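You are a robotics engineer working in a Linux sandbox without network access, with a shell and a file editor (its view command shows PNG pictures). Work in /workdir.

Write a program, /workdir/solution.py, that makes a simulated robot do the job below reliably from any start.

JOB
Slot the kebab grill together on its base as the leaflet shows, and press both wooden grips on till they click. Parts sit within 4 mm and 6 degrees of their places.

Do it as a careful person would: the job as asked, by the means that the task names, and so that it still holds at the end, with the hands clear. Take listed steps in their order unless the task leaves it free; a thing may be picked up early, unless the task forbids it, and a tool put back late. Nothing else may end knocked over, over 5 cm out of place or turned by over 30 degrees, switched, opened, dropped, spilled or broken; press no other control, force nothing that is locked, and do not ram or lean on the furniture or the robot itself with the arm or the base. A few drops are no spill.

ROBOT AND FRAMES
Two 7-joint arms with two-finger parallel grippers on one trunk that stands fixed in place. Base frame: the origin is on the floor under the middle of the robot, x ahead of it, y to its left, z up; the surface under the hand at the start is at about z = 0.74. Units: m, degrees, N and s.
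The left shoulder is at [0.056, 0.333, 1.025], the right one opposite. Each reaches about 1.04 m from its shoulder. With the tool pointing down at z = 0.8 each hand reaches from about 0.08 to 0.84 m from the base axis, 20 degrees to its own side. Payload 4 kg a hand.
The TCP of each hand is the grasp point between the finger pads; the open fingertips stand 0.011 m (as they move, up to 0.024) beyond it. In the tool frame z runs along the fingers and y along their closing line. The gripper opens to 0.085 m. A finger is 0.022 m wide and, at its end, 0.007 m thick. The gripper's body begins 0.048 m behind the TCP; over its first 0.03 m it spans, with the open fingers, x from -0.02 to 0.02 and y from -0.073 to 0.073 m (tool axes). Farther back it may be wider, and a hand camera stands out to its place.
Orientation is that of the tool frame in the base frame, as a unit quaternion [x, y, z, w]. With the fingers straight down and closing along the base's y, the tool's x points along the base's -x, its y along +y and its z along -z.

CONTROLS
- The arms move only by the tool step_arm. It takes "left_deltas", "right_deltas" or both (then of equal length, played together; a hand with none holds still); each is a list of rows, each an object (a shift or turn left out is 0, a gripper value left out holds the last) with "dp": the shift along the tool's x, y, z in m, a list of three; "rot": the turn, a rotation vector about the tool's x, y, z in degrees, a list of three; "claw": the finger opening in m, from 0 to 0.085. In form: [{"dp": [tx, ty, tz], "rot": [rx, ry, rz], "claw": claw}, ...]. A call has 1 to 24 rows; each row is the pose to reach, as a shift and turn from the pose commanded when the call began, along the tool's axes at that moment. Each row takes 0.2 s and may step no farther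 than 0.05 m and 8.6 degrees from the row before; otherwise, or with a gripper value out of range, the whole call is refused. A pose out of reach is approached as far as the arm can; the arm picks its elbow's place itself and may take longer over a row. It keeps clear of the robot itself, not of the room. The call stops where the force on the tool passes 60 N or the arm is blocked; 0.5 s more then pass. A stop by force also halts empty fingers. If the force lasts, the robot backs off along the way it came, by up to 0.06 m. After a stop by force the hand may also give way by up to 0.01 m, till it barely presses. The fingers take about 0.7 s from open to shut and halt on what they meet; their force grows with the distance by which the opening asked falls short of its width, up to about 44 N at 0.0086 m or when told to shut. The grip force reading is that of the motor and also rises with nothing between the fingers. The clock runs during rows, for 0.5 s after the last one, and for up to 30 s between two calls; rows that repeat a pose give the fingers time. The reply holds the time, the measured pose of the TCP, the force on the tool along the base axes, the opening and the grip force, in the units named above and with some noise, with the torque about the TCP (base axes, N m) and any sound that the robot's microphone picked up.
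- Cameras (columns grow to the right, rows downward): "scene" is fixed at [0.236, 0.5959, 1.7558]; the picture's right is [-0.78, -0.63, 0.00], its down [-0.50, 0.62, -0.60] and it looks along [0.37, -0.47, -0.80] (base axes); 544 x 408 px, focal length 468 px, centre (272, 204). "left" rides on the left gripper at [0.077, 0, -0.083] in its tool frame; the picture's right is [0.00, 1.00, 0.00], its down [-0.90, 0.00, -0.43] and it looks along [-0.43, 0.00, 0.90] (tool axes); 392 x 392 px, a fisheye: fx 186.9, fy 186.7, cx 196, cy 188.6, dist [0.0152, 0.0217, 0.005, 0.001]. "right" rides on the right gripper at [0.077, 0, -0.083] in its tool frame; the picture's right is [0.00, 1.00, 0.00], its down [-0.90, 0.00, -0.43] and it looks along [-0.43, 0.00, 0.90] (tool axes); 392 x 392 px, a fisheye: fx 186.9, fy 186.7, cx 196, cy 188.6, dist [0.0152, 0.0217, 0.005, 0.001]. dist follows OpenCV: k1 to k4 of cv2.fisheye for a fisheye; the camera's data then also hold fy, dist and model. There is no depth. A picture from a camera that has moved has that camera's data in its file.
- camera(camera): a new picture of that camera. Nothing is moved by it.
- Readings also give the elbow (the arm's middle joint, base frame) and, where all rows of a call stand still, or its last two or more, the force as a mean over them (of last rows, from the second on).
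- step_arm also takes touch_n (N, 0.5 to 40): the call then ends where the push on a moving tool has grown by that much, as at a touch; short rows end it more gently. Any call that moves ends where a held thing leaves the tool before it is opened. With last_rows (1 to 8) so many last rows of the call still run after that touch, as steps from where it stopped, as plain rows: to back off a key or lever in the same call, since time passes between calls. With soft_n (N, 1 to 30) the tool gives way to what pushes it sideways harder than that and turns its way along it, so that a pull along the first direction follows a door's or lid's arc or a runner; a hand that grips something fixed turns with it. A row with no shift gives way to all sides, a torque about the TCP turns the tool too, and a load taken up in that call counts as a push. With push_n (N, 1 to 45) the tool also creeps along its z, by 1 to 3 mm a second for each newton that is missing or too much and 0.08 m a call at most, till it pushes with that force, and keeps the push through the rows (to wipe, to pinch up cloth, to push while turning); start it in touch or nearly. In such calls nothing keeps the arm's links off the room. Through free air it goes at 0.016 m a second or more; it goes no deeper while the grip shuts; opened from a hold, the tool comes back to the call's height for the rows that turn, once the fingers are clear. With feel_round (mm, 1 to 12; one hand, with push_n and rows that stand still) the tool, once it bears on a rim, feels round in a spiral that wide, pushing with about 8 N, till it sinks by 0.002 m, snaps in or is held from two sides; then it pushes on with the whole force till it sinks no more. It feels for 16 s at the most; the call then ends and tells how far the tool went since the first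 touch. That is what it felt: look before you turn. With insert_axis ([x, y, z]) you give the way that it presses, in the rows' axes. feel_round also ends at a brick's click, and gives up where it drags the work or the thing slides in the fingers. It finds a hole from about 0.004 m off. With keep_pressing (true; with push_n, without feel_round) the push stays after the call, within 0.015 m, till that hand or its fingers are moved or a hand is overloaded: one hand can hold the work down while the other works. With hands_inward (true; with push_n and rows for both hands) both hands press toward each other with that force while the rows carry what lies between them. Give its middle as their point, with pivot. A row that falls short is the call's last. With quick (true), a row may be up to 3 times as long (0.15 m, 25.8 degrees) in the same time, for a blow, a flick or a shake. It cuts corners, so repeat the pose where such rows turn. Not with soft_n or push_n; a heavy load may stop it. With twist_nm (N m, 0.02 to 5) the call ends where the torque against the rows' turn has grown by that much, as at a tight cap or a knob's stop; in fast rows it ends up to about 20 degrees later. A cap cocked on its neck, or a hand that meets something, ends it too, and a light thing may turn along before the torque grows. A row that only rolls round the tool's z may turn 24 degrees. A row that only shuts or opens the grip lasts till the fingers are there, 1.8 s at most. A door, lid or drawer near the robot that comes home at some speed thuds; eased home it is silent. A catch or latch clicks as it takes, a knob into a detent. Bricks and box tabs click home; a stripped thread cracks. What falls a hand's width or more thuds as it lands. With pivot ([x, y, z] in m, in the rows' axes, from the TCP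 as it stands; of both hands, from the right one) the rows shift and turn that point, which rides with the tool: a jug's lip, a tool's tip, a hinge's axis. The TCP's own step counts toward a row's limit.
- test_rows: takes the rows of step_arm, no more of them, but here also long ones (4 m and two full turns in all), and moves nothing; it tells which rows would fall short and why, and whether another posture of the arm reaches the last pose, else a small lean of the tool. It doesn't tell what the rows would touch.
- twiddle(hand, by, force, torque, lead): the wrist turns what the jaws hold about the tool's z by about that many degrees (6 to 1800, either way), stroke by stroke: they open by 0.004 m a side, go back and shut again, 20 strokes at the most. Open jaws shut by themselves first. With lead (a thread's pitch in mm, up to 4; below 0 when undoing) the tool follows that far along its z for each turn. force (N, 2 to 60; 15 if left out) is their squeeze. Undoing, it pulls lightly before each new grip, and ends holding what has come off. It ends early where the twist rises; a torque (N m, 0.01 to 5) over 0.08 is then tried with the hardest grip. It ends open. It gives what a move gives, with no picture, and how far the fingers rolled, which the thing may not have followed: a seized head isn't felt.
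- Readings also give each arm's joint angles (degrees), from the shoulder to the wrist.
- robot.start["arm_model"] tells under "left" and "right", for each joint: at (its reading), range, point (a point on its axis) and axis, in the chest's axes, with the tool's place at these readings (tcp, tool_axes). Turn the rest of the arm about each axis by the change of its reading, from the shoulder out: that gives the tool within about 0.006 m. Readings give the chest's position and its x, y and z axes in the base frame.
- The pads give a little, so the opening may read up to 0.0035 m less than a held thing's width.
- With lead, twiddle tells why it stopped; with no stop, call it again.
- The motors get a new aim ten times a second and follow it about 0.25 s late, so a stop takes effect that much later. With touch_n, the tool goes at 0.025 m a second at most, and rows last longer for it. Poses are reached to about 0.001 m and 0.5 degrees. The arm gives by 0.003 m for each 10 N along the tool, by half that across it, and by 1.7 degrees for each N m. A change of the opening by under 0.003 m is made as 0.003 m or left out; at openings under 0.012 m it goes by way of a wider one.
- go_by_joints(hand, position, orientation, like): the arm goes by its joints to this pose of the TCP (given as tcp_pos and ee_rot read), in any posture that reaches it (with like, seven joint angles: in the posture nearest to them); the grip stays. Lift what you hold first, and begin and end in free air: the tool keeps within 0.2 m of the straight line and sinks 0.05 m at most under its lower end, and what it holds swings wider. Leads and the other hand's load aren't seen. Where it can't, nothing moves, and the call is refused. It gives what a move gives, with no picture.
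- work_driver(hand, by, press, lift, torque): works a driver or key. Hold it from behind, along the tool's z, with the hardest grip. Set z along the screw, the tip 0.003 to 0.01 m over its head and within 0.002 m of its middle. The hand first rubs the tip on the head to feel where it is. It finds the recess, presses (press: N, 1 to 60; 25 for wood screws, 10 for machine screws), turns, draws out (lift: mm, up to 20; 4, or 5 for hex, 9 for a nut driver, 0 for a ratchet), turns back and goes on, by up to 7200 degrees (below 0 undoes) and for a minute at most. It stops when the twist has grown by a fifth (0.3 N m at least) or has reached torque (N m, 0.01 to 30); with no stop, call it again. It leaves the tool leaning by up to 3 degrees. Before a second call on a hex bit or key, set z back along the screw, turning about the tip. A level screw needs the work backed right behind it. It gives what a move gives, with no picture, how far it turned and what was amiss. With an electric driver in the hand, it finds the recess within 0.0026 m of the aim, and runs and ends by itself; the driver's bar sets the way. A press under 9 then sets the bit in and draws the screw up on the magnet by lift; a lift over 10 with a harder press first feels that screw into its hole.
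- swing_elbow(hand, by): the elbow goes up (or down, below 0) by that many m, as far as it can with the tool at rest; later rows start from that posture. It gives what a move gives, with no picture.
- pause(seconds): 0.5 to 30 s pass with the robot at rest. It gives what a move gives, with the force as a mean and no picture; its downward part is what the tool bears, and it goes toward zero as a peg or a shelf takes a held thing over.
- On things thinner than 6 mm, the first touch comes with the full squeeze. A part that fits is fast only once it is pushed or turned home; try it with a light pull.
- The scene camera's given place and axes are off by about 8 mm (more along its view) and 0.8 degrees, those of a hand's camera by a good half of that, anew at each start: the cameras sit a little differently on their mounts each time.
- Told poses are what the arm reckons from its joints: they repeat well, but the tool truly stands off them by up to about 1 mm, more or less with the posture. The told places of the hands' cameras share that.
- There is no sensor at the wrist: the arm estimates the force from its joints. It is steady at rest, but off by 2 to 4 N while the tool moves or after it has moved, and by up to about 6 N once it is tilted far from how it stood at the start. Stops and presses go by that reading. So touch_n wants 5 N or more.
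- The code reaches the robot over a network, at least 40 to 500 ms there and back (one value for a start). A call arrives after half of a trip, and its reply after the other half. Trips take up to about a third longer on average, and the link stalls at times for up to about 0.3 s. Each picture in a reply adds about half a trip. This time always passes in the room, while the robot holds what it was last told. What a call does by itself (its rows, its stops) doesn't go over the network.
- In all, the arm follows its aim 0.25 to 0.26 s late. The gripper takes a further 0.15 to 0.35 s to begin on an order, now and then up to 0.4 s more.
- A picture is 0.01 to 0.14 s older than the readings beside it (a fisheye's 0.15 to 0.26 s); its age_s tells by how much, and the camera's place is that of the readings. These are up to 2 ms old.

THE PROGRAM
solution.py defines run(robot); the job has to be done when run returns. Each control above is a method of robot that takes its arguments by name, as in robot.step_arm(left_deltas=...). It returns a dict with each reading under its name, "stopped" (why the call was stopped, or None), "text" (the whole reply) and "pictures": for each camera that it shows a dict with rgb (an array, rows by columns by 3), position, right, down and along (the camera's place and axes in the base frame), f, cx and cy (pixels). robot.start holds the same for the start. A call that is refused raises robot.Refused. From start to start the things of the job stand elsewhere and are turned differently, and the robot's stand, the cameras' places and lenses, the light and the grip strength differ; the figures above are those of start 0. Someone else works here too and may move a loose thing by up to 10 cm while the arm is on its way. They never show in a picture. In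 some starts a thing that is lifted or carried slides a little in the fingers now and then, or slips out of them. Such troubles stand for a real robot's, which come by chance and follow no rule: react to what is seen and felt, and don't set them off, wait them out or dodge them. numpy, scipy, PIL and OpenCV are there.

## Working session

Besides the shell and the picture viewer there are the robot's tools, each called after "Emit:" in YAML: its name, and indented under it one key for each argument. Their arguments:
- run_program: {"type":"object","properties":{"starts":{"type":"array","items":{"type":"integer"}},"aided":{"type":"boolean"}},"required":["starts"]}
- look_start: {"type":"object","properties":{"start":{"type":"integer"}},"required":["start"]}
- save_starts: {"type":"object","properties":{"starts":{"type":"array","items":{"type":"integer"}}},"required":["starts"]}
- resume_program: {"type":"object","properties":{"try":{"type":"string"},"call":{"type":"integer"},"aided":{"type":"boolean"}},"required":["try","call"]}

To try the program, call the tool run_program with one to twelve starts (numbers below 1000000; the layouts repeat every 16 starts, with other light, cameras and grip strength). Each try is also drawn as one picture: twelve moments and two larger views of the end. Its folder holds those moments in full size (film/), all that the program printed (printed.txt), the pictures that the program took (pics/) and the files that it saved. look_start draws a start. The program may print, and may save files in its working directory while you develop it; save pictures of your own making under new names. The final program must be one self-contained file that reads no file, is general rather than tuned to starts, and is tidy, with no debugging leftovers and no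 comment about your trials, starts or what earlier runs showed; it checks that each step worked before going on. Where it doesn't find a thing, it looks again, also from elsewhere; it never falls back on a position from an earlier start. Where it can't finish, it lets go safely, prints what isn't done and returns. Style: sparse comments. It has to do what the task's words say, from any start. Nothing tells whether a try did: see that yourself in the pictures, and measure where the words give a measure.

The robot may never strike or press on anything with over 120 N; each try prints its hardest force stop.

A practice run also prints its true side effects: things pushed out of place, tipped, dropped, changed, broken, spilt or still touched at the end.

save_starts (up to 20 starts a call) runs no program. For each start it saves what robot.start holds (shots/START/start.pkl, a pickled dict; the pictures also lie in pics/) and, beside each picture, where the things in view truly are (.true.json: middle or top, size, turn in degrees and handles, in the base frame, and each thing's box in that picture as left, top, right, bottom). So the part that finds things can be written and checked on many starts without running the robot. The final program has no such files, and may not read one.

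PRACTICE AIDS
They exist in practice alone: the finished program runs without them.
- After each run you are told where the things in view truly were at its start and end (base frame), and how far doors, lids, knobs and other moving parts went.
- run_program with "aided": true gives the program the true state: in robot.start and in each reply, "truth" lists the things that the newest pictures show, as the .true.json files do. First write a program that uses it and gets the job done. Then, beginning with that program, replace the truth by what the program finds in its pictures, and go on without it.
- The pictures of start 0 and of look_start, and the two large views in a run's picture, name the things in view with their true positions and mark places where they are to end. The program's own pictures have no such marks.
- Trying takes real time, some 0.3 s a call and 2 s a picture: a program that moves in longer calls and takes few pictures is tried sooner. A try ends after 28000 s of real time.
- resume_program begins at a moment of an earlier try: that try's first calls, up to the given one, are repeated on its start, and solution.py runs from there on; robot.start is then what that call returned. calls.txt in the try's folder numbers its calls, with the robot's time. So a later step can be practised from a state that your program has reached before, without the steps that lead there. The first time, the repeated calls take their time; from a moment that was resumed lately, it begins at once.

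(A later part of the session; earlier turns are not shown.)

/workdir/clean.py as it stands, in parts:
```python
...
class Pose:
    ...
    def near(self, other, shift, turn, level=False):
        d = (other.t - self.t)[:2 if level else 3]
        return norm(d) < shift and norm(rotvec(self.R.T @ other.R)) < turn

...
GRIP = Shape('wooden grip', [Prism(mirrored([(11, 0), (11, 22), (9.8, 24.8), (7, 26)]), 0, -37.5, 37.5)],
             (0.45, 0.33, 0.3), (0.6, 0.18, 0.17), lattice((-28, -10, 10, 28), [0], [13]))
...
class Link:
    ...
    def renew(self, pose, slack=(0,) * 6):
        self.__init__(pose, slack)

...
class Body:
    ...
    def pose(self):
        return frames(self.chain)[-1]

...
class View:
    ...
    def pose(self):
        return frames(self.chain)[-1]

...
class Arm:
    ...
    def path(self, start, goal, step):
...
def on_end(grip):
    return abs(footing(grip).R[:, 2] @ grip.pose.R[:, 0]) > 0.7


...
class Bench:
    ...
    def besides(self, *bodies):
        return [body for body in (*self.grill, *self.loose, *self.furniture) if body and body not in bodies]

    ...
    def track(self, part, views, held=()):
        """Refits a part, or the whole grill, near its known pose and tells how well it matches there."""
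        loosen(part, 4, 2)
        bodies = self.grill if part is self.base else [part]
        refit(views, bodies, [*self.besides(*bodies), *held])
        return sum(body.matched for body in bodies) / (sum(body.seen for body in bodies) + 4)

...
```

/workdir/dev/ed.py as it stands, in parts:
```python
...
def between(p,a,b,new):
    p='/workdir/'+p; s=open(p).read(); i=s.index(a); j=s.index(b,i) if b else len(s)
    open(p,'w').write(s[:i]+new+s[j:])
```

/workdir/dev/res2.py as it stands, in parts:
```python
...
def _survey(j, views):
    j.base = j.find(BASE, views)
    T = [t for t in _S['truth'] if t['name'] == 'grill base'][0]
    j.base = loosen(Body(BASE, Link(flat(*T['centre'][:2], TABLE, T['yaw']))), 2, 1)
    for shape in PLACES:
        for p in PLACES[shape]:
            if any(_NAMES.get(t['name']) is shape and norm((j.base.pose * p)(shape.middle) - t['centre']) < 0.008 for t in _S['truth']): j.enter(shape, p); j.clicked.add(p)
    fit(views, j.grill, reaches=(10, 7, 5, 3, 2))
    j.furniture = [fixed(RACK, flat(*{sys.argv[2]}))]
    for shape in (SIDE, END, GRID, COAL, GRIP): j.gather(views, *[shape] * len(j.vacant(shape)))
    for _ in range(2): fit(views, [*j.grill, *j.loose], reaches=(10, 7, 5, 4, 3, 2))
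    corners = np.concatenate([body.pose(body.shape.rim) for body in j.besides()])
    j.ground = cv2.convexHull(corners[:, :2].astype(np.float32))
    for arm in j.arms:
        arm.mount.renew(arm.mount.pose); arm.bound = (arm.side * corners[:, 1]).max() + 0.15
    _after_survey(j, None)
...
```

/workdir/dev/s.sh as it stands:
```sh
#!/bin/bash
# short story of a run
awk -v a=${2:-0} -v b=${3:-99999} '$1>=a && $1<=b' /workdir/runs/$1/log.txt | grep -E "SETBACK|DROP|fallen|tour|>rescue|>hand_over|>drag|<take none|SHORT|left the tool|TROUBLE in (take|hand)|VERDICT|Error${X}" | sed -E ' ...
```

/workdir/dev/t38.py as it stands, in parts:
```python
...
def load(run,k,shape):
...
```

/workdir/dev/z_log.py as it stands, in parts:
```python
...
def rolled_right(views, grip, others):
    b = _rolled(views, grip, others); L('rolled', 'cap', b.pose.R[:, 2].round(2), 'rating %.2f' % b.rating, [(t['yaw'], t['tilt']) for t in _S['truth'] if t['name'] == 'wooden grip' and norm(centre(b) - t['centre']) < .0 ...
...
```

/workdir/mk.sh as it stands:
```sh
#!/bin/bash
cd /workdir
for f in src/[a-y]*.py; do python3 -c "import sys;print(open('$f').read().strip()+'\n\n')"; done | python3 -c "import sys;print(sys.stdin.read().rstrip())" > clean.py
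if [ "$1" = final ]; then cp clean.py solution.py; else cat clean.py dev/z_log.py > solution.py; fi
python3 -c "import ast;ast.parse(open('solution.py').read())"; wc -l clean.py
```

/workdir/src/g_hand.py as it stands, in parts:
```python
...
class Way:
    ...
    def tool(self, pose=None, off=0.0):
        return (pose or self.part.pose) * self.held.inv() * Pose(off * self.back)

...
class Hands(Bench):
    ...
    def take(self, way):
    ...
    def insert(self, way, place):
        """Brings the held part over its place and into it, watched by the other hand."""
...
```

```bash
cd /workdir && python3 - <<'E'
import pickle
S=pickle.load(open('runs/041_start45/shots.pkl','rb'))
for i,d in enumerate(S[:20]):
    print(i,d['cam'],d['tag'],[(t['centre'],t['yaw']) for t in d['truth'] if t['name']=='wire grid'],d['state'][d['cam']+'_joint angles'])
E
head -70 runs/041_start45/calls.txt | awk '{printf "%s %s %s;", $1,$2,substr($4,1,4)}'; sed -n 1018,1090p runs/041_start45/calls.txt | awk '{printf "%s %s %s;", $1,$2,substr($4,1,4)}'
```

```text
0 left 1642 [([0.619, 0.041, 0.887], 177.0)] [6.7, 12.5, -2.3, 89.6, 4.2, 58.1, -10.3]
1 left 1654 [([0.619, 0.041, 0.887], 177.0)] [19.0, 23.2, 3.0, 85.9, 3.5, 72.9, -117.3]
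2 left 1664 [([0.619, 0.041, 0.887], 177.0)] [47.3, 15.9, -0.7, 102.2, 27.1, 51.4, -73.0]
3 left 1680 [([0.619, 0.041, 0.887], 177.0)] [14.4, 39.2, -1.0, 58.2, 0.7, 82.3, 115.0]
4 right 1695 [([0.619, 0.041, 0.887], 177.0)] [6.1, 12.7, -3.0, 89.1, 4.5, 58.7, -10.8]
5 right 1707 [([0.619, 0.041, 0.887], 177.0)] [18.5, 23.6, 2.0, 85.3, 4.1, 73.6, -118.0]
6 right 1714 [([0.619, 0.041, 0.887], 177.0)] [47.8, 15.9, -0.3, 102.4, 27.5, 51.2, -73.4]
7 right 1731 [([0.619, 0.041, 0.887], 177.0)] [15.3, 39.4, 0.6, 58.1, -0.3, 82.4, 115.4]
8 left 1756 [([0.619, 0.041, 0.887], 177.0)] [1.5, 5.8, -2.1, 97.5, 1.7, 56.5, -4.0]
9 left 1768 [([0.619, 0.041, 0.887], 177.0)] [14.2, 16.6, 0.9, 95.6, 4.4, 69.9, -114.9]
10 left 1777 [([0.619, 0.041, 0.887], 177.0)] [46.7, 8.6, -3.1, 112.1, 29.0, 49.8, -76.7]
11 left 1794 [([0.619, 0.041, 0.887], 177.0)] [10.3, 31.8, -3.1, 71.9, 1.6, 76.4, 116.5]
12 right 1809 [([0.619, 0.041, 0.887], 177.0)] [11.7, 7.8, -4.5, 95.3, 7.3, 57.9, -19.0]
13 right 1821 [([0.619, 0.041, 0.887], 177.0)] [25.2, 19.8, 2.4, 91.1, 3.5, 72.2, -124.0]
14 right 1830 [([0.619, 0.041, 0.887], 177.0)] [56.7, 16.5, -0.5, 101.7, 29.0, 55.4, -82.9]
15 right 1844 [([0.619, 0.041, 0.887], 177.0)] [19.1, 34.5, -1.8, 66.9, 1.0, 78.4, 109.3]
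16 left 1870 [([0.619, 0.041, 0.887], 177.0)] [15.7, 15.5, -0.8, 85.3, 6.6, 59.9, -18.6]
17 left 1879 [([0.619, 0.041, 0.887], 177.0)] [24.5, 27.4, 2.0, 79.2, 3.6, 76.1, -123.6]
18 left 1889 [([0.619, 0.041, 0.887], 177.0)] [51.4, 22.4, -1.1, 92.5, 27.3, 56.3, -75.9]
19 left 1905 [([0.619, 0.041, 0.887], 177.0)] [19.7, 44.6, -1.1, 48.2, 1.0, 87.6, 109.9]
1 1.1 step;2 8.4 go_b;3 9.6 step;4 10.7 step;5 19.9 go_b;6 21.5 step;7 22.6 step;8 23.7 step;9 24.9 step;10 25.1 came;11 26.4 step;12 32.8 go_b;13 33.9 step;14 35.0 step;15 36.1 step;16 36.3 came;17 37.6 step;18 40.7 go_b;19 41.8 step;20 43.0 step;21 44.1 step;22 45.2 step;23 45.4 came;24 46.6 step;25 57.0 go_b;26 58.1 step;27 59.2 step;28 60.3 step;29 61.4 step;30 61.6 came;31 62.9 step;32 69.1 go_b;33 70.2 step;34 71.4 step;35 74.3 go_b;36 76.0 step;37 77.2 step;38 78.3 step;39 79.4 step;40 79.6 came;41 80.9 step;42 87.2 go_b;43 88.4 step;44 89.5 step;45 90.6 step;46 91.7 step;47 91.9 came;48 93.1 step;49 96.3 go_b;50 97.4 step;51 98.5 step;52 99.6 step;53 99.9 came;54 101.1 step;55 111.4 go_b;56 112.5 step;57 113.6 step;58 114.8 step;59 115.9 step;60 116.1 came;61 117.3 step;62 123.5 go_b;63 124.6 step;64 155.7 step;65 160.1 go_b;66 161.7 step;67 162.8 step;68 163.9 step;69 164.1 came;70 166.2 step;1018 1625.7 step;1019 1626.8 step;1020 1627.0 came;1021 1628.4 step;1022 1632.3 go_b;1023 1633.5 step;1024 1634.5 step;1025 1637.5 go_b;1026 1638.7 step;1027 1639.8 step;1028 1640.9 step;1029 1642.0 step;1030 1642.2 came;1031 1643.5 step;1032 1649.8 go_b;1033 1650.9 step;1034 1652.1 step;1035 1653.2 step;1036 1654.3 step;1037 1654.6 came;1038 1655.8 step;1039 1659.1 go_b;1040 1660.2 step;1041 1661.3 step;1042 1662.4 step;1043 1663.6 step;1044 1663.8 came;1045 1665.0 step;1046 1675.3 go_b;1047 1676.4 step;1048 1677.5 step;1049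 1678.7 step;1050 1679.8 step;1051 1680.0 came;1052 1681.2 step;1053 1687.4 go_b;1054 1688.5 step;1055 1689.6 step;1056 1692.4 go_b;1057 1694.0 step;1058 1695.1 step;1059 1695.3 came;1060 1696.6 step;1061 1702.9 go_b;1062 1704.0 step;1063 1705.1 step;1064 1706.2 step;1065 1707.3 step;1066 1707.5 came;1067 1708.8 step;1068 1712.1 go_b;1069 1713.2 step;1070 1714.3 step;1071 1714.6 came;1072 1715.8 step;1073 1726.1 go_b;1074 1727.2 step;1075 1728.5 step;1076 1729.6 step;1077 1730.7 step;1078 1730.9 came;1079 1732.2 step;1080 1738.3 go_b;1081 1739.4 step;1082 1747.3 came;1083 1748.5 step;1084 1751.0 go_b;1085 1752.2 step;1086 1753.4 step;1087 1754.5 step;1088 1755.6 step;1089 1756.0 came;1090 1757.2 step;
```

```bash
cd /workdir && sed -i 's/< 0.008 for t/< 0.014 for t/' dev/res2.py && python3 dev/res2.py 9 "(0.65,0.34,TABLE,90)"
```

```text
1777 clean.py
```

Emit:
resume_program:
  try: "runs/035_start45"
  call: 1020
  aided: true

```text
start 45: the program ran to its end; ended at 2056 s after 248 calls; force stops 0; side effects: none; picture: runs/042_start45/film.png
truly, at the start (base frame, m): grill base middle [0.716, 0.04, 0.758], turned -3.0 degrees; grill end plate middle [0.682, 0.34, 0.827], turned 0.0 degrees; grill end plate middle [0.746, 0.34, 0.827], turned 0.0 degrees; grill side plate middle [0.554, 0.34, 0.792], turned -90.0 degrees; grill side plate middle [0.618, 0.34, 0.792], turned -90.0 degrees; charcoal plate middle [0.53, -0.298, 0.761], turned -82.0 degrees; wire grid middle [0.759, -0.303, 0.759], turned 96.0 degrees; wooden grip middle [0.508, 0.178, 0.751], turned -180.0 degrees; wooden grip middle [0.511, -0.101, 0.751], turned 35.0 degrees
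truly, at the end (base frame, m): grill base middle [0.626, 0.045, 0.758], turned -3.0 degrees; grill end plate middle [0.741, 0.038, 0.827], turned 177.0 degrees; grill end plate middle [0.511, 0.051, 0.827], turned 177.0 degrees; grill side plate middle [0.623, -0.019, 0.832], turned 177.0 degrees; grill side plate middle [0.63, 0.108, 0.832], turned 177.0 degrees; charcoal plate middle [0.625, 0.043, 0.816], turned 177.0 degrees; wire grid middle [0.627, 0.046, 0.887], turned 177.0 degrees; wooden grip middle [0.511, 0.051, 0.9], turned -3.0 degrees; wooden grip middle [0.741, 0.038, 0.9], turned 177.0 degrees
The grill is put together.
```

```bash
cd /workdir && grep -v "call \[" runs/042_start45/log.txt | cut -c1-230 | head -50; grep VERDICT runs/042_start45/log.txt
```

```text
1736.4  tour 0
1736.4     base[0.627 0.045 0.758] y-3 0.96 err [ 0.9 -0.2  0.1] t0/0
1736.4     end [0.512 0.051 0.827] y87 0.43 err [1.1 0.  0.1] t0/0
1736.4     end [0.742 0.039 0.827] y87 0.76 err [ 1.   0.7 -0.3] t0/0
1736.4     side[ 0.624 -0.019  0.832] y-3 0.67 err [ 0.6 -0.1  0.4] t0/1
1736.4     side[0.63  0.109 0.831] y-3 0.73 err [ 0.4  0.5 -0.6] t0/0
1736.4     char[0.639 0.043 0.816] y-3 0.61 err [14.1  0.2 -0.4] t0/0
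1736.4     wire[0.62  0.041 0.887] y87 0.84 err [ 1.  -0.4  0. ] t0/0
1736.4     wood[0.511 0.051 0.9  ] y87 0.67 err [-0.1  0.1  0.1] t0/1
1736.4     wood[ 0.596 -0.176  0.751] y91 0.80 err [ 2.5 -0.9 -1.9] t0/90
1736.4  >recentre P[0.    0.    0.128] y90
1736.4   >drag wire[0.62  0.041 0.887] y87 P[0.627 0.045 0.868] y87 
1760.9     track [8] wire[0.62  0.039 0.887] y87 wire 0.85/99 err [ 1.3 -2.4  0. ] t0/0
1760.9     track [8] wire[0.62  0.039 0.887] y87 wire 0.85/99 err [ 1.3 -2.5  0. ] t0/0
1764.4     track [9] wire[0.619 0.038 0.887] y87 wire 0.87/155 err [-0.2 -3.  -0. ] t0/0
1764.4     track [8, 9] wire[0.62  0.038 0.887] y87 wire 0.88/255 err [ 0.5 -2.8 -0.1] t0/0
1779.3    <take left wire[0.62  0.038 0.887] y87 w56  lean0 c0.3 gap 0.056 force 19.7 span 0.657 [  29.   52.    3.   54.   -2.   74. -113.]
1785.3    track [10] wire[0.629 0.043 0.887] y87 wire 0.87/113 err [ 1.7 -2.5 -0.2] t0/0
1785.3    track [10] wire[0.629 0.043 0.887] y87 wire 0.87/113 err [ 1.8 -2.5 -0.1] t0/0
1785.3   track [11, 12] base[0.627 0.043 0.758] y-3 base 0.94/94 end  0.73/18 end  0.76/66 side 0.73/69 side 0.70/140 char 0.65/45 wood 0.66/60 wire 0.88/112 err [ 0.6 -1.7  0.1] t0/0 play [ 0.8 -0.2  0.4  0.   0.1 -0.1] [ 0.3 -1.
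1785.3   track [11, 12] base[0.715 0.168 0.758] y-4 base 0.05/57 end  0.16/63 end  0.07/10 side 0.69/97 side 0.30/23 char 0.19/55 wood 0.02/51 wire 0.21/67 err [ 88.7 122.8   0.4] t0/0 play [ 0.2  0.7 -0.  -0.   0.   0. ] [ 1.4 -1
1785.3   track [11, 12] base[0.702 0.039 0.758] y-3 base 0.49/61 end  0.19/48 end  0.19/27 side 0.34/63 side 0.64/101 char 0.89/34 wood 0.22/37 wire 0.53/121 err [76.3 -5.6  0.1] t0/0 play [-0.   2.7 -0.5 -0.2  0.2  0.1] [ 0.  -5.
1785.3   track [11, 12] base[0.626 0.043 0.758] y-3 base 0.92/74 end  0.76/17 end  0.76/66 side 0.73/59 side 0.71/139 char 0.61/68 wood 0.59/45 wire 0.83/119 err [ 0.5 -1.8 -0. ] t0/0 play [ 0.8  5.7  0.2 -0.9  0.1  0.1] [ 0.6 -2.
1785.3  >relay right wood[ 0.596 -0.176  0.751] y91 w26 P[ 0.587 -0.175  0.751] y90 lean0 c0.0
1807.6    track [13] wood[ 0.596 -0.175  0.751] y91 wood 0.88/29 err [ 2.9 -0.3 -1.9] t0/90
1807.6    track [13] wood[ 0.597 -0.175  0.751] y91 wood 0.90/35 err [ 3.5 -0.3 -2.1] t0/90
1807.6    track [13] wood[ 0.596 -0.175  0.751] y91 wood 0.90/35 err [ 3.3 -0.3 -2. ] t0/90
1815.2    track [14] wood[ 0.596 -0.175  0.751] y91 wood 0.45/60 err [ 2.6 -0.3 -2. ] t0/90
1815.2   <take none 1 gap 0.0456
1815.2  >relay right wood[ 0.596 -0.175  0.751] y91 w26 P[ 0.587 -0.175  0.751] y90 lean0 c0.0
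1829.7    track [15] wood[ 0.595 -0.175  0.751] y90 wood 0.90/36 err [ 2.   0.2 -2. ] t0/90
1837.1    track [16] wood[ 0.595 -0.175  0.751] y91 wood 0.43/70 err [ 2.3  0.3 -2. ] t0/90
1837.1   <take none 2 gap 0.0456
1837.1  >relay right wood[ 0.595 -0.175  0.751] y90 w26 P[ 0.587 -0.175  0.751] y90 lean0 c1.0
1854.5    track [17] wood[ 0.597 -0.175  0.751] y91 wood 0.91/39 err [ 4. -0. -2.] t0/90
1861.8    track [18] wood[ 0.596 -0.175  0.751] y91 wood 0.47/54 err [ 2.7 -0.5 -1.9] t0/90
1861.8   <take none 3 gap 0.0456
1861.8  >relay right wood[ 0.597 -0.175  0.751] y91 w26 P[ 0.587 -0.175  0.751] y90 lean0 c1.0
1879.9    track [19] wood[ 0.595 -0.175  0.751] y90 wood 0.89/33 err [ 1.9  0.2 -2. ] t0/90
1887.1    track [20] wood[ 0.595 -0.174  0.751] y91 wood 0.45/71 err [ 2.4  0.7 -2. ] t0/90
1887.1   <take none 4 gap 0.0456
1887.1  >relay right wood[ 0.595 -0.175  0.751] y90 w26 P[ 0.587 -0.175  0.751] y90 lean20 c1.0
1903.7    track [21] wood[ 0.597 -0.175  0.751] y90 wood 0.91/39 err [ 3.5 -0.5 -2. ] t0/90
1911.4    track [22] wood[ 0.596 -0.176  0.751] y91 wood 0.55/73 err [ 2.6 -1.3 -1.8] t0/90
1911.4    track [21, 22] wood[ 0.596 -0.176  0.751] y91 wood 0.70/110 err [ 2.9 -1.  -1.6] t0/90
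1911.4    rolled cap [0. 0. 1.] rating 0.28 [(-179.0, 0)]
1911.4   <take none 4 gap 0.0456
1911.4  >relay right wood[ 0.594 -0.176  0.753] y91 w22 P[ 0.6   -0.175  0.74 ] y0 lean20 c1.0
1917.6    track [23] wood[ 0.595 -0.175  0.753] y91 wood 0.90/38 err [2.5 0.  0.1] t0/0
1924.9    track [24] wood[ 0.594 -0.176  0.753] y91 wood 0.92/49 err [ 0.7 -1.2  0.2] t0/0
2054.8  VERDICT OK 8 worst 2.2 end [ 0 -1  0] end [0 0 0] side[0 1 0] side[ 1 -2  0] char[-1 -2  0] wire[ 1  1 -1] wood[0 0 0] wood[ 0 -1  0]
```

```bash
cd /workdir && python3 - <<'E'
import sys; sys.path.insert(0,'dev')
from ed import *
between('src/g_hand.py',"        if self.track(part, views[1:]) < 0.5","    def take(self",'''        there = self.track(part, views[1:]) > 0.5 and part.pose.near(reckoned, 0.008, 5)
        if there:
            self.track(part, views)
        else:
            self.misses.append(way.tool(reckoned))
            part.chain[0].renew(reckoned)
        if part.shape is GRIP and not on_end(part):
            rolled = rolled_right(views, part, self.besides(part))
            if there or rolled.score > 0.6:
                part.chain[0].renew(rolled.pose)
        return way.tool(off=rise) if there and part.pose.near(reckoned, 0.01, 20) else None

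''')
E
./mk.sh; for r in 034_start10 034_start2 034_start3; do echo == $r; W=170 dev/s.sh $r | grep -v "TROUBLE" | head -24; done; cat dev/t40.py | head -30
```

```text
1780 clean.py
== 034_start10
 110.5 tour 0
 174.6 DROP end plate [0.6221 0.2532 1.0648]
 174.6 SETBACK Trouble('dropped on purpose')
 278.8 tour 10
 278.8 fallen end plate ('end [0.656 0.281 0.801] y65', '0.90', True, 'err [0.9 1. 1.8] t47/47')
 278.8 >drag left end [0.656 0.281 0.801] y65 w50 lean43 c0.0 
 334.3 <take none 1 gap 0.0707
 334.3 >drag left end [0.655 0.281 0.8 ] y65 w50 lean43 c1.0 
 346.6 SETBACK Trouble('the end plate is not where it was')
 447.0 tour 21
 447.0 fallen end plate ('end [0.639 0.292 0.781] y93', '0.85', True, 'err [0. 0.6 1.6] t62/63')
 558.7 SETBACK Trouble('the end plate is out of reach')
 664.9 tour 37
 664.9 fallen end plate None
 664.9 SETBACK Trouble('the end plate is not to be seen')
 792.5 tour 45
 792.5 fallen end plate ('end [0.458 0.066 0.829] y-103', '0.65', True, 'err [-69. 159.7 2.1] t0/136')
 792.5 >rescue right end [0.458 0.066 0.829] y-103 w3 lean76 c0.0
 832.5 SETBACK Trouble('the end plate is not where it was')
 935.8 tour 54
 935.8 fallen end plate ('end [0.639 0.292 0.78 ] y93', '0.83', True, 'err [0.4 0.8 1.2] t62/63')
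 935.8 SETBACK Trouble('the end plate is out of reach')
1064.2 tour 62
1064.2 fallen end plate ('end [0.64 0.292 0.78 ] y93', '0.85', True, 'err [0.6 0.8 1.1] t62/63')
== 034_start2
 114.5 tour 0
 158.3 <take none 0 gap 0.0455
 286.2 * left [0.7447 0.2834 1.0657] F [ 2.5 -1.5 -1.3] gap 0.0 ['heard: thud', 'stopped in row 7 (left hand): the held thing left the tool; the commanded pose is now the
 286.2 SETBACK Trouble('the part slipped out of the fingers')
 386.6 tour 16
 386.6 fallen end plate ('end [0.816 0.368 0.763] y77', '0.90', True, 'err [1.6 0.2 0.6] t74/74')
 386.6 >drag left end [0.816 0.368 0.763] y77 w50 lean1 c5.6 
 441.2 * left [0.7526 0.4607 0.8069] F [ 1.5 0.9 -1.7] gap 0.0413 ['stopped in row 14 (left hand): the held thing left the tool; the commanded pose is now the measured on
 442.6 SETBACK Trouble('the part slipped out of the fingers')
 542.2 tour 26
 542.2 fallen end plate ('end [0.816 0.437 0.748] y76', '0.89', True, 'err [ 3.7 1.6 -3.8] t91/92')
 614.8 >drag left end [0.816 0.437 0.748] y76 w50 lean17 c1.5 
 645.4 <take none 1 gap 0.0707
 645.4 >drag left end [0.813 0.436 0.753] y75 w50 lean2 c2.3 
 672.5 <take none 2 gap 0.0703
 711.9 DROP end plate [0.6766 0.2612 1.0643]
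 711.9 SETBACK Trouble('dropped on purpose')
 818.4 tour 42
 818.4 fallen end plate ('end [0.82 0.44 0.748] y72', '0.89', True, 'err [1.5 0. 0.2] t95/95')
 818.4 fallen end plate ('end [0.666 0.41 0.797] y88', '0.88', True, 'err [ 1.6 0.1 -0.1] t51/51')
 818.4 >drag left end [0.666 0.41 0.797] y88 w3 lean68 c0.5 
 862.0 * SHORT left from [0.5897 0.4453 0.9843] to [0.6152 0.5347 0.97 ] [ 0.53 -0.77 -0.37] at [0.5954 0.4394 0.9899] [ 0.17 -0.64 -0.75] off 32.2 10 [-34. 42. -2. 70. -
 862.0 SETBACK Trouble('the left arm met something on its way')
 863.2 * SHORT left from [0.5954 0.4394 0.9899] to [0.5954 0.4394 1.01 ] [ 0.17 -0.64 -0.75] at [0.5965 0.438 1.0022] [ 0.16 -0.64 -0.75] off 0.4 2 [-34. 42. -2. 68. -38.
== 034_start3
 114.4 tour 0
 190.4 >drag right base[ 0.719 -0.021 0.758] y90 w3 lean0 c0.0 
 276.1 DROP end plate [0.7163 0.1719 1.0654]
 276.1 SETBACK Trouble('dropped on purpose')
 389.6 tour 15
 389.6 fallen end plate None
 389.6 SETBACK Trouble('the end plate is not to be seen')
 522.1 tour 23
 522.1 fallen end plate ('end [ 0.573 -0.045 0.828] y90', '0.64', True, 'err [-127.5 -249.1 -0.3] t26/6')
 561.9 <take none 0 gap 0.028
 679.2 SETBACK Trouble('the end plate is not where it was')
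 790.4 tour 41
 790.4 fallen end plate ('end [ 0.575 -0.005 0.815] y87', '0.60', True, 'err [-80.8 -94.1 -12.1] t2/20')
 830.9 SETBACK Trouble('the end plate is not where it was')
 943.4 tour 50
 943.4 fallen end plate None
 943.4 SETBACK Trouble('the end plate is not to be seen')
1080.4 tour 58
1080.4 fallen end plate ('end [0.665 0.21 0.802] y81', '0.87', True, 'err [-0.6 1.7 0.5] t57/57')
1080.4 SETBACK Trouble('the end plate is out of reach')
1213.4 tour 66
1213.4 fallen end plate None
1213.4 SETBACK Trouble('the end plate is not to be seen')
1213.4 if j.setbacks > 4: L('GIVEUP'); raise SystemError('giveup') < job.work(attempt) SystemError: giveup
import sys; sys.path.insert(0,'/workdir/dev')
from t38 import *
CASES=[('034_start10',21),('034_start10',54),('034_start0',60),('034_start3',58),('034_start2',42),('034_start2',16),('029_start0',33),('029_start1',26),('029_start2',44),('029_start3',41),('019_start10',10),('028_start12',41),('034_start7',18),('034_start7',58),('034_start8',10),('034_start0',29)]
for run,k in CASES[int(sys.argv[1])::2]:
    j,P=load(run,k,None)
    for p in P: print('==',run,k,p.shape.name,centre(p),'tilt %.0f'%p.pose.tilt,end=' '); plan(j,p)
```

```bash
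cd /workdir && cat > dev/callat.sh <<'E'
#!/bin/bash
# the last call before the tour that follows a setback at time $2
awk -v t=$2 '$2>t-1 && $2<t+45 {printf "%s:%s:%s ", $1,$2,substr($4,1,2)}' /workdir/runs/$1/calls.txt; echo
E
chmod +x dev/callat.sh; dev/callat.sh 034_start10 174.6; dev/callat.sh 034_start2 286.2; dev/callat.sh 034_start2 711.9;  dev/callat.sh 034_start3 276.1; python3 dev/res.py 034_start10 10 2 "[0.622,0.253,1.06]"
```

```text
85:174.6:st 86:174.7:ca 87:175.7:st 88:181.2:go 89:182.1:st 90:183.1:st 91:186.1:go 92:187.1:st 93:188.0:st 94:189.0:st 95:189.1:ca 96:190.1:st 97:196.5:go 98:197.4:st 99:198.4:st 100:199.4:st 101:200.4:st 102:200.4:ca 103:201.5:st 104:204.2:go 105:205.2:st 106:206.2:st 107:207.1:st 108:208.1:st 109:208.2:ca 110:209.2:st 
167:286.2:st 168:286.3:ca 169:287.3:st 170:291.6:go 171:292.6:st 172:293.6:st 173:296.6:go 174:297.6:st 175:297.7:ca 176:298.7:st 177:305.1:go 178:306.1:st 179:307.1:st 180:308.2:st 181:309.2:st 182:309.3:ca 183:310.3:st 184:313.1:go 185:314.1:st 186:315.1:st 187:316.1:st 188:317.1:st 189:317.2:ca 190:318.2:st 191:328.7:go 192:329.7:st 193:330.7:st 
396:711.9:st 397:712.0:ca 398:713.0:st 399:718.9:go 400:719.9:st 401:720.9:st 402:723.7:go 403:724.7:st 404:725.7:st 405:726.7:st 406:727.7:st 407:727.8:ca 408:728.8:st 409:735.1:go 410:736.1:st 411:737.1:st 412:738.2:st 413:739.2:st 414:739.3:ca 415:740.3:st 416:743.5:go 417:744.5:st 418:745.5:st 419:746.5:st 420:747.5:st 421:747.6:ca 422:748.6:st 
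141:276.1:st 142:276.3:ca 143:277.5:st 144:281.1:go 145:282.2:st 146:283.3:st 147:286.2:go 148:287.3:st 149:288.4:st 150:289.5:st 151:290.6:st 152:290.8:ca 153:292.0:st 154:298.5:go 155:299.6:st 156:300.7:st 157:301.8:st 158:302.9:st 159:303.1:ca 160:304.4:st 161:307.3:go 162:308.4:st 163:309.5:st 164:310.6:st 165:311.7:st 166:311.9:ca 167:313.1:st 
1780 clean.py
```

Emit:
resume_program:
  try: "runs/034_start10"
  call: 89
  aided: true

```text
start 10: the program ran to its end; ended at 996 s after 459 calls; force stops 0; side effects: none; picture: runs/043_start10/film.png
truly, at the start (base frame, m): grill base middle [0.529, 0.021, 0.758], turned 89.0 degrees; grill end plate middle [0.582, 0.34, 0.827], turned 0.0 degrees; grill end plate middle [0.646, 0.34, 0.827], turned 0.0 degrees; grill side plate middle [0.454, 0.34, 0.792], turned -90.0 degrees; grill side plate middle [0.518, 0.34, 0.792], turned -90.0 degrees; charcoal plate middle [0.447, -0.333, 0.761], turned -87.0 degrees; wire grid middle [0.626, -0.338, 0.759], turned 90.0 degrees; wooden grip middle [0.379, 0.073, 0.751], turned -45.0 degrees; wooden grip middle [0.705, 0.111, 0.751], turned -129.0 degrees
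truly, at the end (base frame, m): grill base middle [0.529, 0.021, 0.758], turned 89.0 degrees; grill end plate middle [0.527, -0.094, 0.827], turned -91.0 degrees; grill end plate middle [0.531, 0.135, 0.827], turned 89.0 degrees; grill side plate middle [0.454, 0.34, 0.792], turned -90.0 degrees; grill side plate middle [0.518, 0.34, 0.792], turned -90.0 degrees; charcoal plate middle [0.447, -0.333, 0.761], turned -87.0 degrees; wire grid middle [0.626, -0.338, 0.759], turned 90.0 degrees; wooden grip middle [0.379, 0.073, 0.751], turned -45.0 degrees; wooden grip middle [0.705, 0.111, 0.751], turned -129.0 degrees
Setback: the end plate is not where it was
Setback: the part slipped out of the fingers
```

```bash
cd /workdir && R=$(ls runs | tail -1); echo $R; X="|leant|<take|gauge" W=230 dev/s.sh $R; python3 dev/res.py 034_start2 16 2 "[0.745,0.283,1.06]"
```

```text
043_start10
 285.0 tour 0
 285.0 fallen end plate ('end [0.656 0.281 0.801] y65', '0.89', True, 'err [0.8 0.9 1.7] t47/47')
 285.0 >rescue left end [0.656 0.281 0.801] y65 w50 lean43 c6.3
 333.9 <take none 1 gap 0.0704
 333.9 >rescue left end [0.655 0.281 0.8 ] y65 w50 lean43 c7.3
 371.7 <take none 2 gap 0.0704
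 371.7 >rescue left end [0.655 0.281 0.8 ] y65 w50 lean43 c8.3
 412.3 <take none 3 gap 0.0704
 412.3 >rescue left end [0.655 0.281 0.8 ] y65 w50 lean28 c8.7
 437.4 TROUBLE in take the end plate is not where it was
 437.4 SETBACK Trouble('the end plate is not where it was')
 535.9 tour 15
 535.9 fallen end plate ('end [0.639 0.292 0.781] y94', '0.88', True, 'err [0.1 1. 2.1] t62/63')
 535.9 >rescue left end [0.639 0.292 0.781] y94 w50 lean27 c6.8
 591.7 <take none 4 gap 0.0701
 591.7 >rescue left end [0.639 0.291 0.779] y93 w50 lean28 c8.0
 623.7 <take none 5 gap 0.0701
 623.7 >rescue left end [0.639 0.29 0.779] y91 w50 lean28 c9.1
 654.4 <take none 6 gap 0.0701
 654.4 >rescue left end [0.639 0.29 0.779] y91 w50 lean2 c9.5
 686.5 <take left end [0.639 0.29 0.779] y90 w50 lean2 c9.5 gap 0.0499 force 27.1 span 0.659 [ 3. 58. -1. 53. 0. 71. -3.]
 711.6 gauge #31 off [ -1. 24.9 -27.7] [ 4.37 -0.24 -0.35] slid [ -0.3 -142.1 73.1] [-64.2 0.1 -0. ] end 0.74/152 base 0.89/128 err [ 0. 0.3 -2. ] t5/4
 718.2 gauge #33 off [ 0.7 0.6 -40.1] [ 0.11 0.03 -0.43] slid [ 0.4 -141.6 72.9] [-64. 0.3 0.4] end 0.68/149 base 0.96/122 err [ 0.2 1. -1. ] t1/0
 777.8 <take left end [0.584 0.339 0.828] y90 w3 lean2 c0.0 gap 0.0028 force 27.9 span 0.562 [ -0. 39. 1. 81. -1. 62. -88.]
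 781.9 * left [0.5871 0.337 1.0658] F [ 0.6 -0.7 -1.2] gap 0.0 ['stopped in row 7 (left hand): the held thing left the tool; the commanded pose is now the measured one'] [ 0. 32. 2. 60. -1. 90. -88.]
 781.9 SETBACK Trouble('the part slipped out of the fingers')
 881.3 tour 41
 881.3 fallen end plate ('end [0.582 0.336 0.829] y90', '0.83', True, 'err [-0. 1.5 1.7] t0/0')
 935.3 <take left end [0.583 0.336 0.828] y90 w3 lean0 c0.0 gap 0.0028 force 27.7 span 0.551 [ 0. 37. 2. 84. -1. 59. -88.]
 954.5 gauge #51 off [ 1.3 -1.9 -38.7] [ 0.52 -0.23 0.29] slid [-2.7 0.1 -1.9] [ 0.1 -0.2 -0.1] end 0.90/115 base 0.97/181 end 0.61/97 err [-1.8 0.2 -0.8] t0/0
 995.2 VERDICT BAD 8 worst 393.5 end [0 0 0] end [-1 0 0] side[318 16 -40] side[319 -48 -40] char[-355 76 -55] wire[-357 -103 -129] wood[ -66 151 -149] t90 wood[ -22 -174 -149] t90
1780 clean.py
```

Emit:
resume_program:
  try: "runs/034_start2"
  call: 171
  aided: true

```text
start 2: the program ran to its end; ended at 3322 s after 1508 calls; force stops 0; side effects: none; picture: runs/044_start2/film.png
truly, at the start (base frame, m): grill base middle [0.663, -0.05, 0.758], turned -96.0 degrees; grill end plate middle [0.682, 0.29, 0.827], turned 0.0 degrees; grill end plate middle [0.746, 0.29, 0.827], turned 0.0 degrees; grill side plate middle [0.554, 0.29, 0.792], turned -90.0 degrees; grill side plate middle [0.618, 0.29, 0.792], turned -90.0 degrees; charcoal plate middle [0.528, -0.351, 0.761], turned -98.0 degrees; wire grid middle [0.735, -0.42, 0.759], turned -74.0 degrees; wooden grip middle [0.822, -0.063, 0.751], turned 139.0 degrees; wooden grip middle [0.516, -0.154, 0.751], turned -3.0 degrees
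truly, at the end (base frame, m): grill base middle [0.663, -0.05, 0.758], turned -96.0 degrees; grill end plate middle [0.675, 0.066, 0.827], turned -96.0 degrees; grill end plate middle [0.771, 0.435, 0.752], turned 45.0 degrees; grill side plate middle [0.554, 0.29, 0.792], turned -90.0 degrees; grill side plate middle [0.618, 0.29, 0.792], turned -90.0 degrees; charcoal plate middle [0.528, -0.351, 0.761], turned -98.0 degrees; wire grid middle [0.735, -0.42, 0.759], turned -74.0 degrees; wooden grip middle [0.674, -0.251, 0.751], turned 90.0 degrees; wooden grip middle [0.524, -0.051, 0.751], turned -30.0 degrees
Setback: the part slipped out of the fingers
Setback: the part slipped out of the fingers
Setback: the part slipped out of the fingers
Setback: the part slipped out of the fingers
Setback: the part slipped out of the fingers
Setback: the part slipped out of the fingers
Setback: the work makes no headway
Setback: the work makes no headway
Setback: the work makes no headway
Setback: the work makes no headway
Not done: end plate not fitted, side plate not fitted, side plate not fitted, charcoal plate not fitted, wire grid not fitted, wooden grip not fitted, wooden grip not fitted
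```

```bash
cd /workdir && R=$(ls runs | tail -1); echo $R; X="|leant|<take|gauge" W=230 dev/s.sh $R; python3 dev/res.py 034_start3 15 2 "[0.716,0.172,1.06]"
```

```text
044_start2
 395.4 tour 0
 395.4 fallen end plate ('end [0.816 0.368 0.762] y77', '0.88', True, 'err [2. 0.2 0.1] t74/74')
 395.4 >rescue left end [0.816 0.368 0.762] y77 w50 lean1 c13.9
 448.3 <take left end [0.815 0.368 0.763] y77 w50 lean1 c13.9 gap 0.05 force 25.2 span 0.706 [-4. 69. 4. 33. -4. 79. 19.]
 452.3 * left [0.753 0.3827 0.8942] F [ 1.8 -0.5 -1.6] gap 0.0413 ['stopped in row 13 (left hand): the held thing left the tool; the commanded pose is now the measured one'] [-4. 67. 4. 21. -4. 94. 18.]
 452.3 SETBACK Trouble('the part slipped out of the fingers')
 557.8 tour 10
 557.8 fallen end plate ('end [0.79 0.376 0.768] y89', '0.89', True, 'err [ 0.4 -0.4 1.6] t71/71')
 557.8 >rescue left end [0.79 0.376 0.768] y89 w50 lean4 c11.8
 610.9 <take left end [0.79 0.376 0.766] y89 w50 lean4 c11.8 gap 0.05 force 26.2 span 0.694 [-4. 66. -2. 39. 2. 78. 4.]
 614.9 * left [0.7285 0.3768 0.9027] F [ 1.2 0.6 -1.4] gap 0.0409 ['stopped in row 13 (left hand): the held thing left the tool; the commanded pose is now the measured one'] [-4. 63. -2. 28. 2. 92. 4.]
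 614.9 SETBACK Trouble('the part slipped out of the fingers')
 723.9 tour 20
 723.9 fallen end plate ('end [0.78 0.384 0.768] y96', '0.85', True, 'err [ 2.2 0.5 -0. ] t69/69')
 783.9 <take left wood[ 0.526 -0.05 0.751] y60 w26 P[ 0.514 -0.044 0.752] y60 lean0 c0.3 gap 0.0262 force 24.4 span 0.603 [ 40. 56. 2. 71. -2. 54. -99.]
 796.2 >rescue left end [0.78 0.384 0.768] y96 w50 lean6 c10.4
 830.2 <take none 1 gap 0.0703
 830.2 >rescue left end [0.779 0.384 0.769] y96 w50 lean5 c10.7
 841.0 <take none 1 gap 0.0703
 841.0 >rescue left end [0.786 0.396 0.767] y98 w50 lean4 c11.4
 864.1 <take left end [0.787 0.396 0.766] y98 w50 lean3 c11.4 gap 0.05 force 24.2 span 0.692 [-4. 66. 4. 40. -4. 78. -2.]
 867.9 * left [0.7262 0.3869 0.8968] F [ 0.8 0.1 -2.3] gap 0.0413 ['stopped in row 12 (left hand): the held thing left the tool; the commanded pose is now the measured one'] [-4. 62. 4. 31. -4. 90. -2.]
 867.9 SETBACK Trouble('the part slipped out of the fingers')
 974.3 tour 35
 974.3 fallen end plate ('end [0.762 0.396 0.77 ] y-73', '0.95', True, 'err [0.8 0.4 0.9] t84/84')
1034.3 <take left wood[ 0.527 -0.05 0.751] y60 w26 P[ 0.514 -0.044 0.752] y60 lean0 c0.3 gap 0.0262 force 24.9 span 0.606 [ 39. 56. 1. 70. -1. 55. -98.]
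1046.5 >rescue left end [0.762 0.396 0.77 ] y-73 w50 lean15 c13.4
1074.9 <take none 2 gap 0.0707
1074.9 >rescue left end [0.762 0.396 0.77 ] y-73 w50 lean15 c13.9
1101.8 <take none 3 gap 0.07
1131.5 <take left end [0.681 0.29 0.827] y90 w3 lean10 c0.5 gap 0.0028 force 25.3 span 0.636 [ 10. 49. 4. 61. 8. 69. -101.]
1152.2 gauge #51 off [ -2.3 -1.3 -30.9] [-0.17 0.47 0.08] slid [-0.5 0.1 -7.7] [ 0.1 -0.9 -0.1] end 0.84/130 base 0.95/273 err [-0.6 0.2 2.9] t1/1
1156.0 gauge #53 off [ 0.1 0.1 -39.6] [ 0.11 -0.27 0.25] slid [-1.1 0.1 -8.1] [ 0. -1.1 -0.1] end 0.73/131 base 0.93/277 err [-1.3 0.4 2.4] t0/0
1187.3 >rescue left end [0.761 0.407 0.768] y-75 w50 lean18 c17.2
1214.5 <take none 4 gap 0.07
1214.5 >rescue left end [0.759 0.418 0.766] y-75 w50 lean13 c14.0
1238.3 <take none 5 gap 0.07
1238.3 >rescue left end [0.761 0.421 0.766] y-76 w50 lean13 c14.0
1259.9 * left [0.6941 0.4209 0.7855] F [ 1.8 0.7 -1.5] gap 0.0413 ['stopped in row 1 (left hand): the held thing left the tool; the commanded pose is now the measured one'] [-18. 59. -6. 60. -10. 60. 5.]
1259.9 TROUBLE in take the part slipped out of the fingers
1259.9 SETBACK Trouble('the part slipped out of the fingers')
1366.2 tour 65
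1366.2 fallen end plate ('end [0.761 0.43 0.762] y-76', '0.90', True, 'err [ 2.3 0.4 -0.9] t89/89')
1366.2 >rescue left end [0.761 0.43 0.762] y-76 w50 lean13 c8.7
1418.2 <take none 6 gap 0.0696
1418.2 >rescue left end [0.761 0.43 0.764] y-76 w50 lean13 c10.0
1442.1 <take none 7 gap 0.07
1442.1 >rescue left end [0.761 0.433 0.763] y-77 w50 lean20 c9.0
1469.5 <take left end [0.761 0.433 0.763] y-76 w50 lean21 c9.0 gap 0.05 force 26.2 span 0.553 [-19. 52. -8. 83. -14. 30. 11.]
1469.5 >hand_over left end [0.761 0.433 0.763] y-76 w50 lean103 c9.0 right end [ 0.48 -0.1 1.016] y180 w3 lean0 c1.1
1472.2 * left [0.6925 0.4192 0.8298] F [ 1.1 -0.5 -1.6] gap 0.0409 ['stopped in row 7 (left hand): the held thing left the tool; the commanded pose is now the measured one'] [-19. 47. -7. 82. -13. 37. 9.]
1472.2 TROUBLE in hand_over the part slipped out of the fingers
1472.2 SETBACK Trouble('the part slipped out of the fingers')
1577.7 tour 79
1577.7 fallen end plate ('end [0.77 0.427 0.764] y109', '0.93', True, 'err [ 1.1 0.8 -0.1] t86/86')
1577.7 >rescue left end [0.77 0.427 0.764] y109 w50 lean12 c8.6
1630.9 <take none 8 gap 0.0703
1630.9 >rescue left end [0.77 0.426 0.765] y108 w50 lean13 c9.6
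1660.8 <take none 9 gap 0.07
1660.8 >rescue left end [0.769 0.435 0.764] y108 w50 lean19 c9.5
1688.9 <take left end [0.769 0.434 0.764] y108 w50 lean19 c9.5 gap 0.05 force 25.2 span 0.563 [-16. 52. -6. 81. -12. 32. 3.]
1688.9 >hand_over left end [0.769 0.434 0.764] y108 w50 lean102 c9.5 right end [ 0.48 -0.1 1.016] y60 w3 lean0 c1.1
1691.0 * left [0.7003 0.4156 0.7988] F [ 0.5 -0.8 -1.8] gap 0.0413 ['stopped in row 3 (left hand): the held thing left the tool; the commanded pose is now the measured one'] [-16. 50. -6. 80. -12. 35. 2.]
1691.0 TROUBLE in hand_over the part slipped out of the fingers
1691.0 SETBACK Trouble('the part slipped out of the fingers')
1792.4 tour 93
1792.4 fallen end plate ('end [0.773 0.433 0.753] y-68', '0.85', True, 'err [0.9 0.1 0.9] t88/88')
1792.4 >rescue left end [0.773 0.433 0.753] y-68 w50 lean13 c12.0
1828.4 <take none 9 gap 0.0703
1828.4 >rescue left end [0.774 0.44 0.767] y-67 w50 lean4 c7.5
1848.2 <take none 10 gap 0.0707
1848.2 >rescue left end [0.773 0.44 0.768] y-67 w50 lean29 c10.9
1871.3 <take none 11 gap 0.0707
1871.3 >rescue left end [0.774 0.441 0.77 ] y-67 w50 lean4 c8.3
1894.8 <take none 12 gap 0.0703
1894.8 >rescue left end [0.774 0.44 0.769] y-67 w50 lean29 c11.8
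1918.3 <take none 13 gap 0.0707
1918.3 >rescue left end [0.774 0.441 0.77 ] y-67 w50 lean4 c9.4
1939.0 <take none 14 gap 0.0703
1939.0 >rescue left end [0.774 0.441 0.768] y-68 w50 lean4 c10.3
1961.0 <take none 15 gap 0.0703
1961.0 >rescue left end [0.773 0.44 0.768] y-67 w50 lean29 c13.3
1982.6 <take none 16 gap 0.0703
1982.6 >rescue left end [0.774 0.44 0.769] y-67 w50 lean29 c13.8
2006.1 <take none 17 gap 0.0703
2006.1 >rescue left end [0.773 0.44 0.769] y-67 w50 lean4 c11.4
2026.6 <take none 18 gap 0.0703
2026.6 >rescue left end [0.773 0.44 0.769] y-67 w50 lean29 c15.4
2047.6 <take none 19 gap 0.0703
2047.6 >rescue left end [0.774 0.438 0.767] y-67 w50 lean5 c13.6
2072.7 <take none 20 gap 0.0703
2072.7 >rescue left end [0.773 0.441 0.769] y-67 w50 lean14 c11.1
2092.8 <take none 21 gap 0.0703
2092.8 SETBACK Trouble('the work makes no headway')
2195.3 tour 126
2195.3 fallen end plate ('end [0.773 0.433 0.752] y-68', '0.85', True, 'err [ 1. -0.3 0.5] t88/88')
2195.3 >rescue left end [0.773 0.433 0.752] y-68 w50 lean13 c15.2
2234.0 <take none 21 gap 0.0703
2234.0 >rescue left end [0.773 0.44 0.768] y-68 w50 lean13 c12.9
2274.5 <take none 22 gap 0.0703
2274.5 >rescue left end [0.773 0.433 0.753] y-68 w50 lean13 c16.0
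2292.4 <take none 22 gap 0.0707
2292.4 >rescue left end [0.773 0.442 0.768] y-69 w50 lean12 c11.9
2310.9 <take none 23 gap 0.0703
2310.9 >rescue left end [0.773 0.443 0.77 ] y-69 w50 lean14 c12.9
2334.4 <take none 24 gap 0.0703
2334.4 >rescue left end [0.773 0.443 0.77 ] y-69 w50 lean15 c13.2
2359.3 <take none 24 gap 0.0703
2359.3 >rescue left end [0.773 0.435 0.754] y-70 w50 lean1 c11.7
2377.7 <take none 24 gap 0.0707
2377.7 >rescue left end [0.773 0.442 0.768] y-69 w50 lean14 c13.1
2401.3 <take none 24 gap 0.0703
2401.3 >rescue left end [0.772 0.434 0.754] y-70 w50 lean1 c12.7
2420.5 <take none 24 gap 0.0703
2420.5 >rescue left end [0.773 0.442 0.77 ] y-69 w50 lean14 c13.0
2444.5 <take none 24 gap 0.0703
2444.5 >rescue left end [0.772 0.435 0.754] y-70 w50 lean1 c11.9
2461.8 <take none 24 gap 0.0703
2461.8 >rescue left end [0.774 0.443 0.77 ] y-69 w50 lean13 c12.9
2485.9 <take none 24 gap 0.0707
2485.9 >rescue left end [0.773 0.435 0.753] y-70 w50 lean1 c11.9
2504.6 <take none 24 gap 0.0703
2504.6 SETBACK Trouble('the work makes no headway')
2610.1 tour 150
2610.1 fallen end plate ('end [0.773 0.435 0.753] y110', '0.87', True, 'err [1.7 0.2 0.6] t89/89')
2610.1 >rescue left end [0.773 0.435 0.753] y110 w50 lean1 c12.3
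2647.7 <take none 24 gap 0.0703
2647.7 >rescue left end [0.774 0.442 0.769] y111 w50 lean13 c13.9
2665.0 <take none 25 gap 0.0703
2665.0 >rescue left end [0.774 0.442 0.769] y111 w50 lean29 c16.2
2688.3 <take none 26 gap 0.0703
2688.3 >rescue left end [0.774 0.442 0.768] y112 w50 lean3 c13.3
2708.2 <take none 27 gap 0.0703
2708.2 >rescue left end [0.774 0.443 0.77 ] y112 w50 lean14 c13.2
2732.2 <take none 27 gap 0.0703
2732.2 >rescue left end [0.773 0.435 0.753] y110 w50 lean1 c12.7
2751.4 <take none 27 gap 0.0703
2751.4 >rescue left end [0.774 0.443 0.77 ] y111 w50 lean3 c12.3
2769.6 <take none 28 gap 0.0703
2769.6 >rescue left end [0.773 0.444 0.771] y111 w50 lean4 c11.3
2791.7 <take none 29 gap 0.0703
2791.7 >rescue left end [0.774 0.444 0.771] y111 w50 lean13 c12.9
2815.0 <take none 29 gap 0.0703
2815.0 >rescue left end [0.772 0.435 0.755] y110 w50 lean14 c16.3
2833.9 <take none 29 gap 0.0703
2833.9 >rescue left end [0.774 0.444 0.769] y111 w50 lean4 c14.3
2852.5 <take none 30 gap 0.0703
2852.5 >rescue left end [0.774 0.443 0.771] y111 w50 lean14 c13.0
2874.3 <take none 30 gap 0.0703
2874.3 >rescue left end [0.772 0.434 0.754] y110 w50 lean1 c12.6
2893.9 <take none 30 gap 0.0703
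2893.9 SETBACK Trouble('the work makes no headway')
3000.4 tour 177
3000.4 fallen end plate ('end [0.772 0.435 0.752] y110', '0.86', True, 'err [ 1.4 -0. 0. ] t89/90')
3000.4 >rescue left end [0.772 0.435 0.752] y110 w50 lean15 c14.1
3038.5 <take none 30 gap 0.07
3038.5 >rescue left end [0.774 0.442 0.771] y110 w50 lean4 c12.3
3059.1 <take none 31 gap 0.07
3059.1 >rescue left end [0.774 0.443 0.77 ] y111 w50 lean14 c13.0
3082.7 <take none 31 gap 0.07
3082.7 >rescue left end [0.772 0.435 0.754] y110 w50 lean1 c11.5
3101.6 <take none 31 gap 0.07
3101.6 >rescue left end [0.773 0.443 0.77 ] y111 w50 lean14 c13.0
3124.2 <take none 31 gap 0.07
3124.2 >rescue left end [0.772 0.435 0.754] y110 w50 lean1 c11.9
3149.6 <take none 32 gap 0.07
3149.6 >rescue left end [0.774 0.443 0.769] y111 w50 lean27 c16.5
3172.2 <take none 33 gap 0.07
3172.2 >rescue left end [0.774 0.443 0.77 ] y111 w50 lean14 c13.0
3197.0 <take none 33 gap 0.07
3197.0 >rescue left end [0.773 0.435 0.754] y110 w50 lean1 c12.2
3223.6 <take none 34 gap 0.07
3223.6 >rescue left end [0.773 0.442 0.768] y111 w50 lean28 c17.1
3245.3 <take none 35 gap 0.07
3245.3 >rescue left end [0.774 0.443 0.77 ] y111 w50 lean13 c12.9
3269.9 <take none 35 gap 0.07
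3269.9 >rescue left end [0.773 0.435 0.754] y110 w50 lean1 c13.7
3288.7 <take none 35 gap 0.07
3288.7 >rescue left end [0.774 0.442 0.769] y111 w50 lean14 c13.1
3312.0 <take none 35 gap 0.07
3312.0 SETBACK Trouble('the work makes no headway')
3321.4 VERDICT BAD 8 worst 398.3 end [-2 0 0] end [-379 57 -75] t89 side[-327 -79 -40] side[-333 -15 -40] char[ 313 -103 -55] wire[ 360 110 -129] wood[ 84 32 -149] t90 wood[ -99 -138 -149] t90
1780 clean.py
```

Emit:
resume_program:
  try: "runs/034_start3"
  call: 145
  aided: true

```text
start 3: the program ran to its end; ended at 1809 s after 715 calls; force stops 0; side effects: none; picture: runs/045_start3/film.png
truly, at the start (base frame, m): grill base middle [0.719, -0.021, 0.758], turned -90.0 degrees; grill end plate middle [0.682, 0.29, 0.827], turned 0.0 degrees; grill end plate middle [0.746, 0.29, 0.827], turned 0.0 degrees; grill side plate middle [0.554, 0.29, 0.792], turned -90.0 degrees; grill side plate middle [0.618, 0.29, 0.792], turned -90.0 degrees; charcoal plate middle [0.53, -0.312, 0.761], turned -83.0 degrees; wire grid middle [0.747, -0.417, 0.759], turned 116.0 degrees; wooden grip middle [0.484, 0.25, 0.751], turned -13.0 degrees; wooden grip middle [0.563, -0.066, 0.751], turned 47.0 degrees
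truly, at the end (base frame, m): grill base middle [0.656, -0.024, 0.758], turned -91.0 degrees; grill end plate middle [0.656, 0.09, 0.827], turned -91.0 degrees; grill end plate middle [0.667, 0.209, 0.802], turned 4.0 degrees; grill side plate middle [0.554, 0.29, 0.792], turned -90.0 degrees; grill side plate middle [0.617, 0.29, 0.792], turned -90.0 degrees; charcoal plate middle [0.53, -0.312, 0.761], turned -83.0 degrees; wire grid middle [0.747, -0.417, 0.759], turned 116.0 degrees; wooden grip middle [0.484, 0.25, 0.751], turned -13.0 degrees; wooden grip middle [0.674, -0.25, 0.751], turned -90.0 degrees
Setback: the end plate is not to be seen
Setback: the end plate is not to be seen
Setback: the end plate is not where it was
Setback: the end plate is not where it was
Setback: the end plate is not to be seen
Setback: the end plate is not where it was
Setback: the end plate is not to be seen
Setback: the end plate is not to be seen
Setback: the part slipped out of the fingers
Not done: end plate not fitted, side plate not fitted, side plate not fitted, charcoal plate not fitted, wire grid not fitted, wooden grip not fitted, wooden grip not fitted
```

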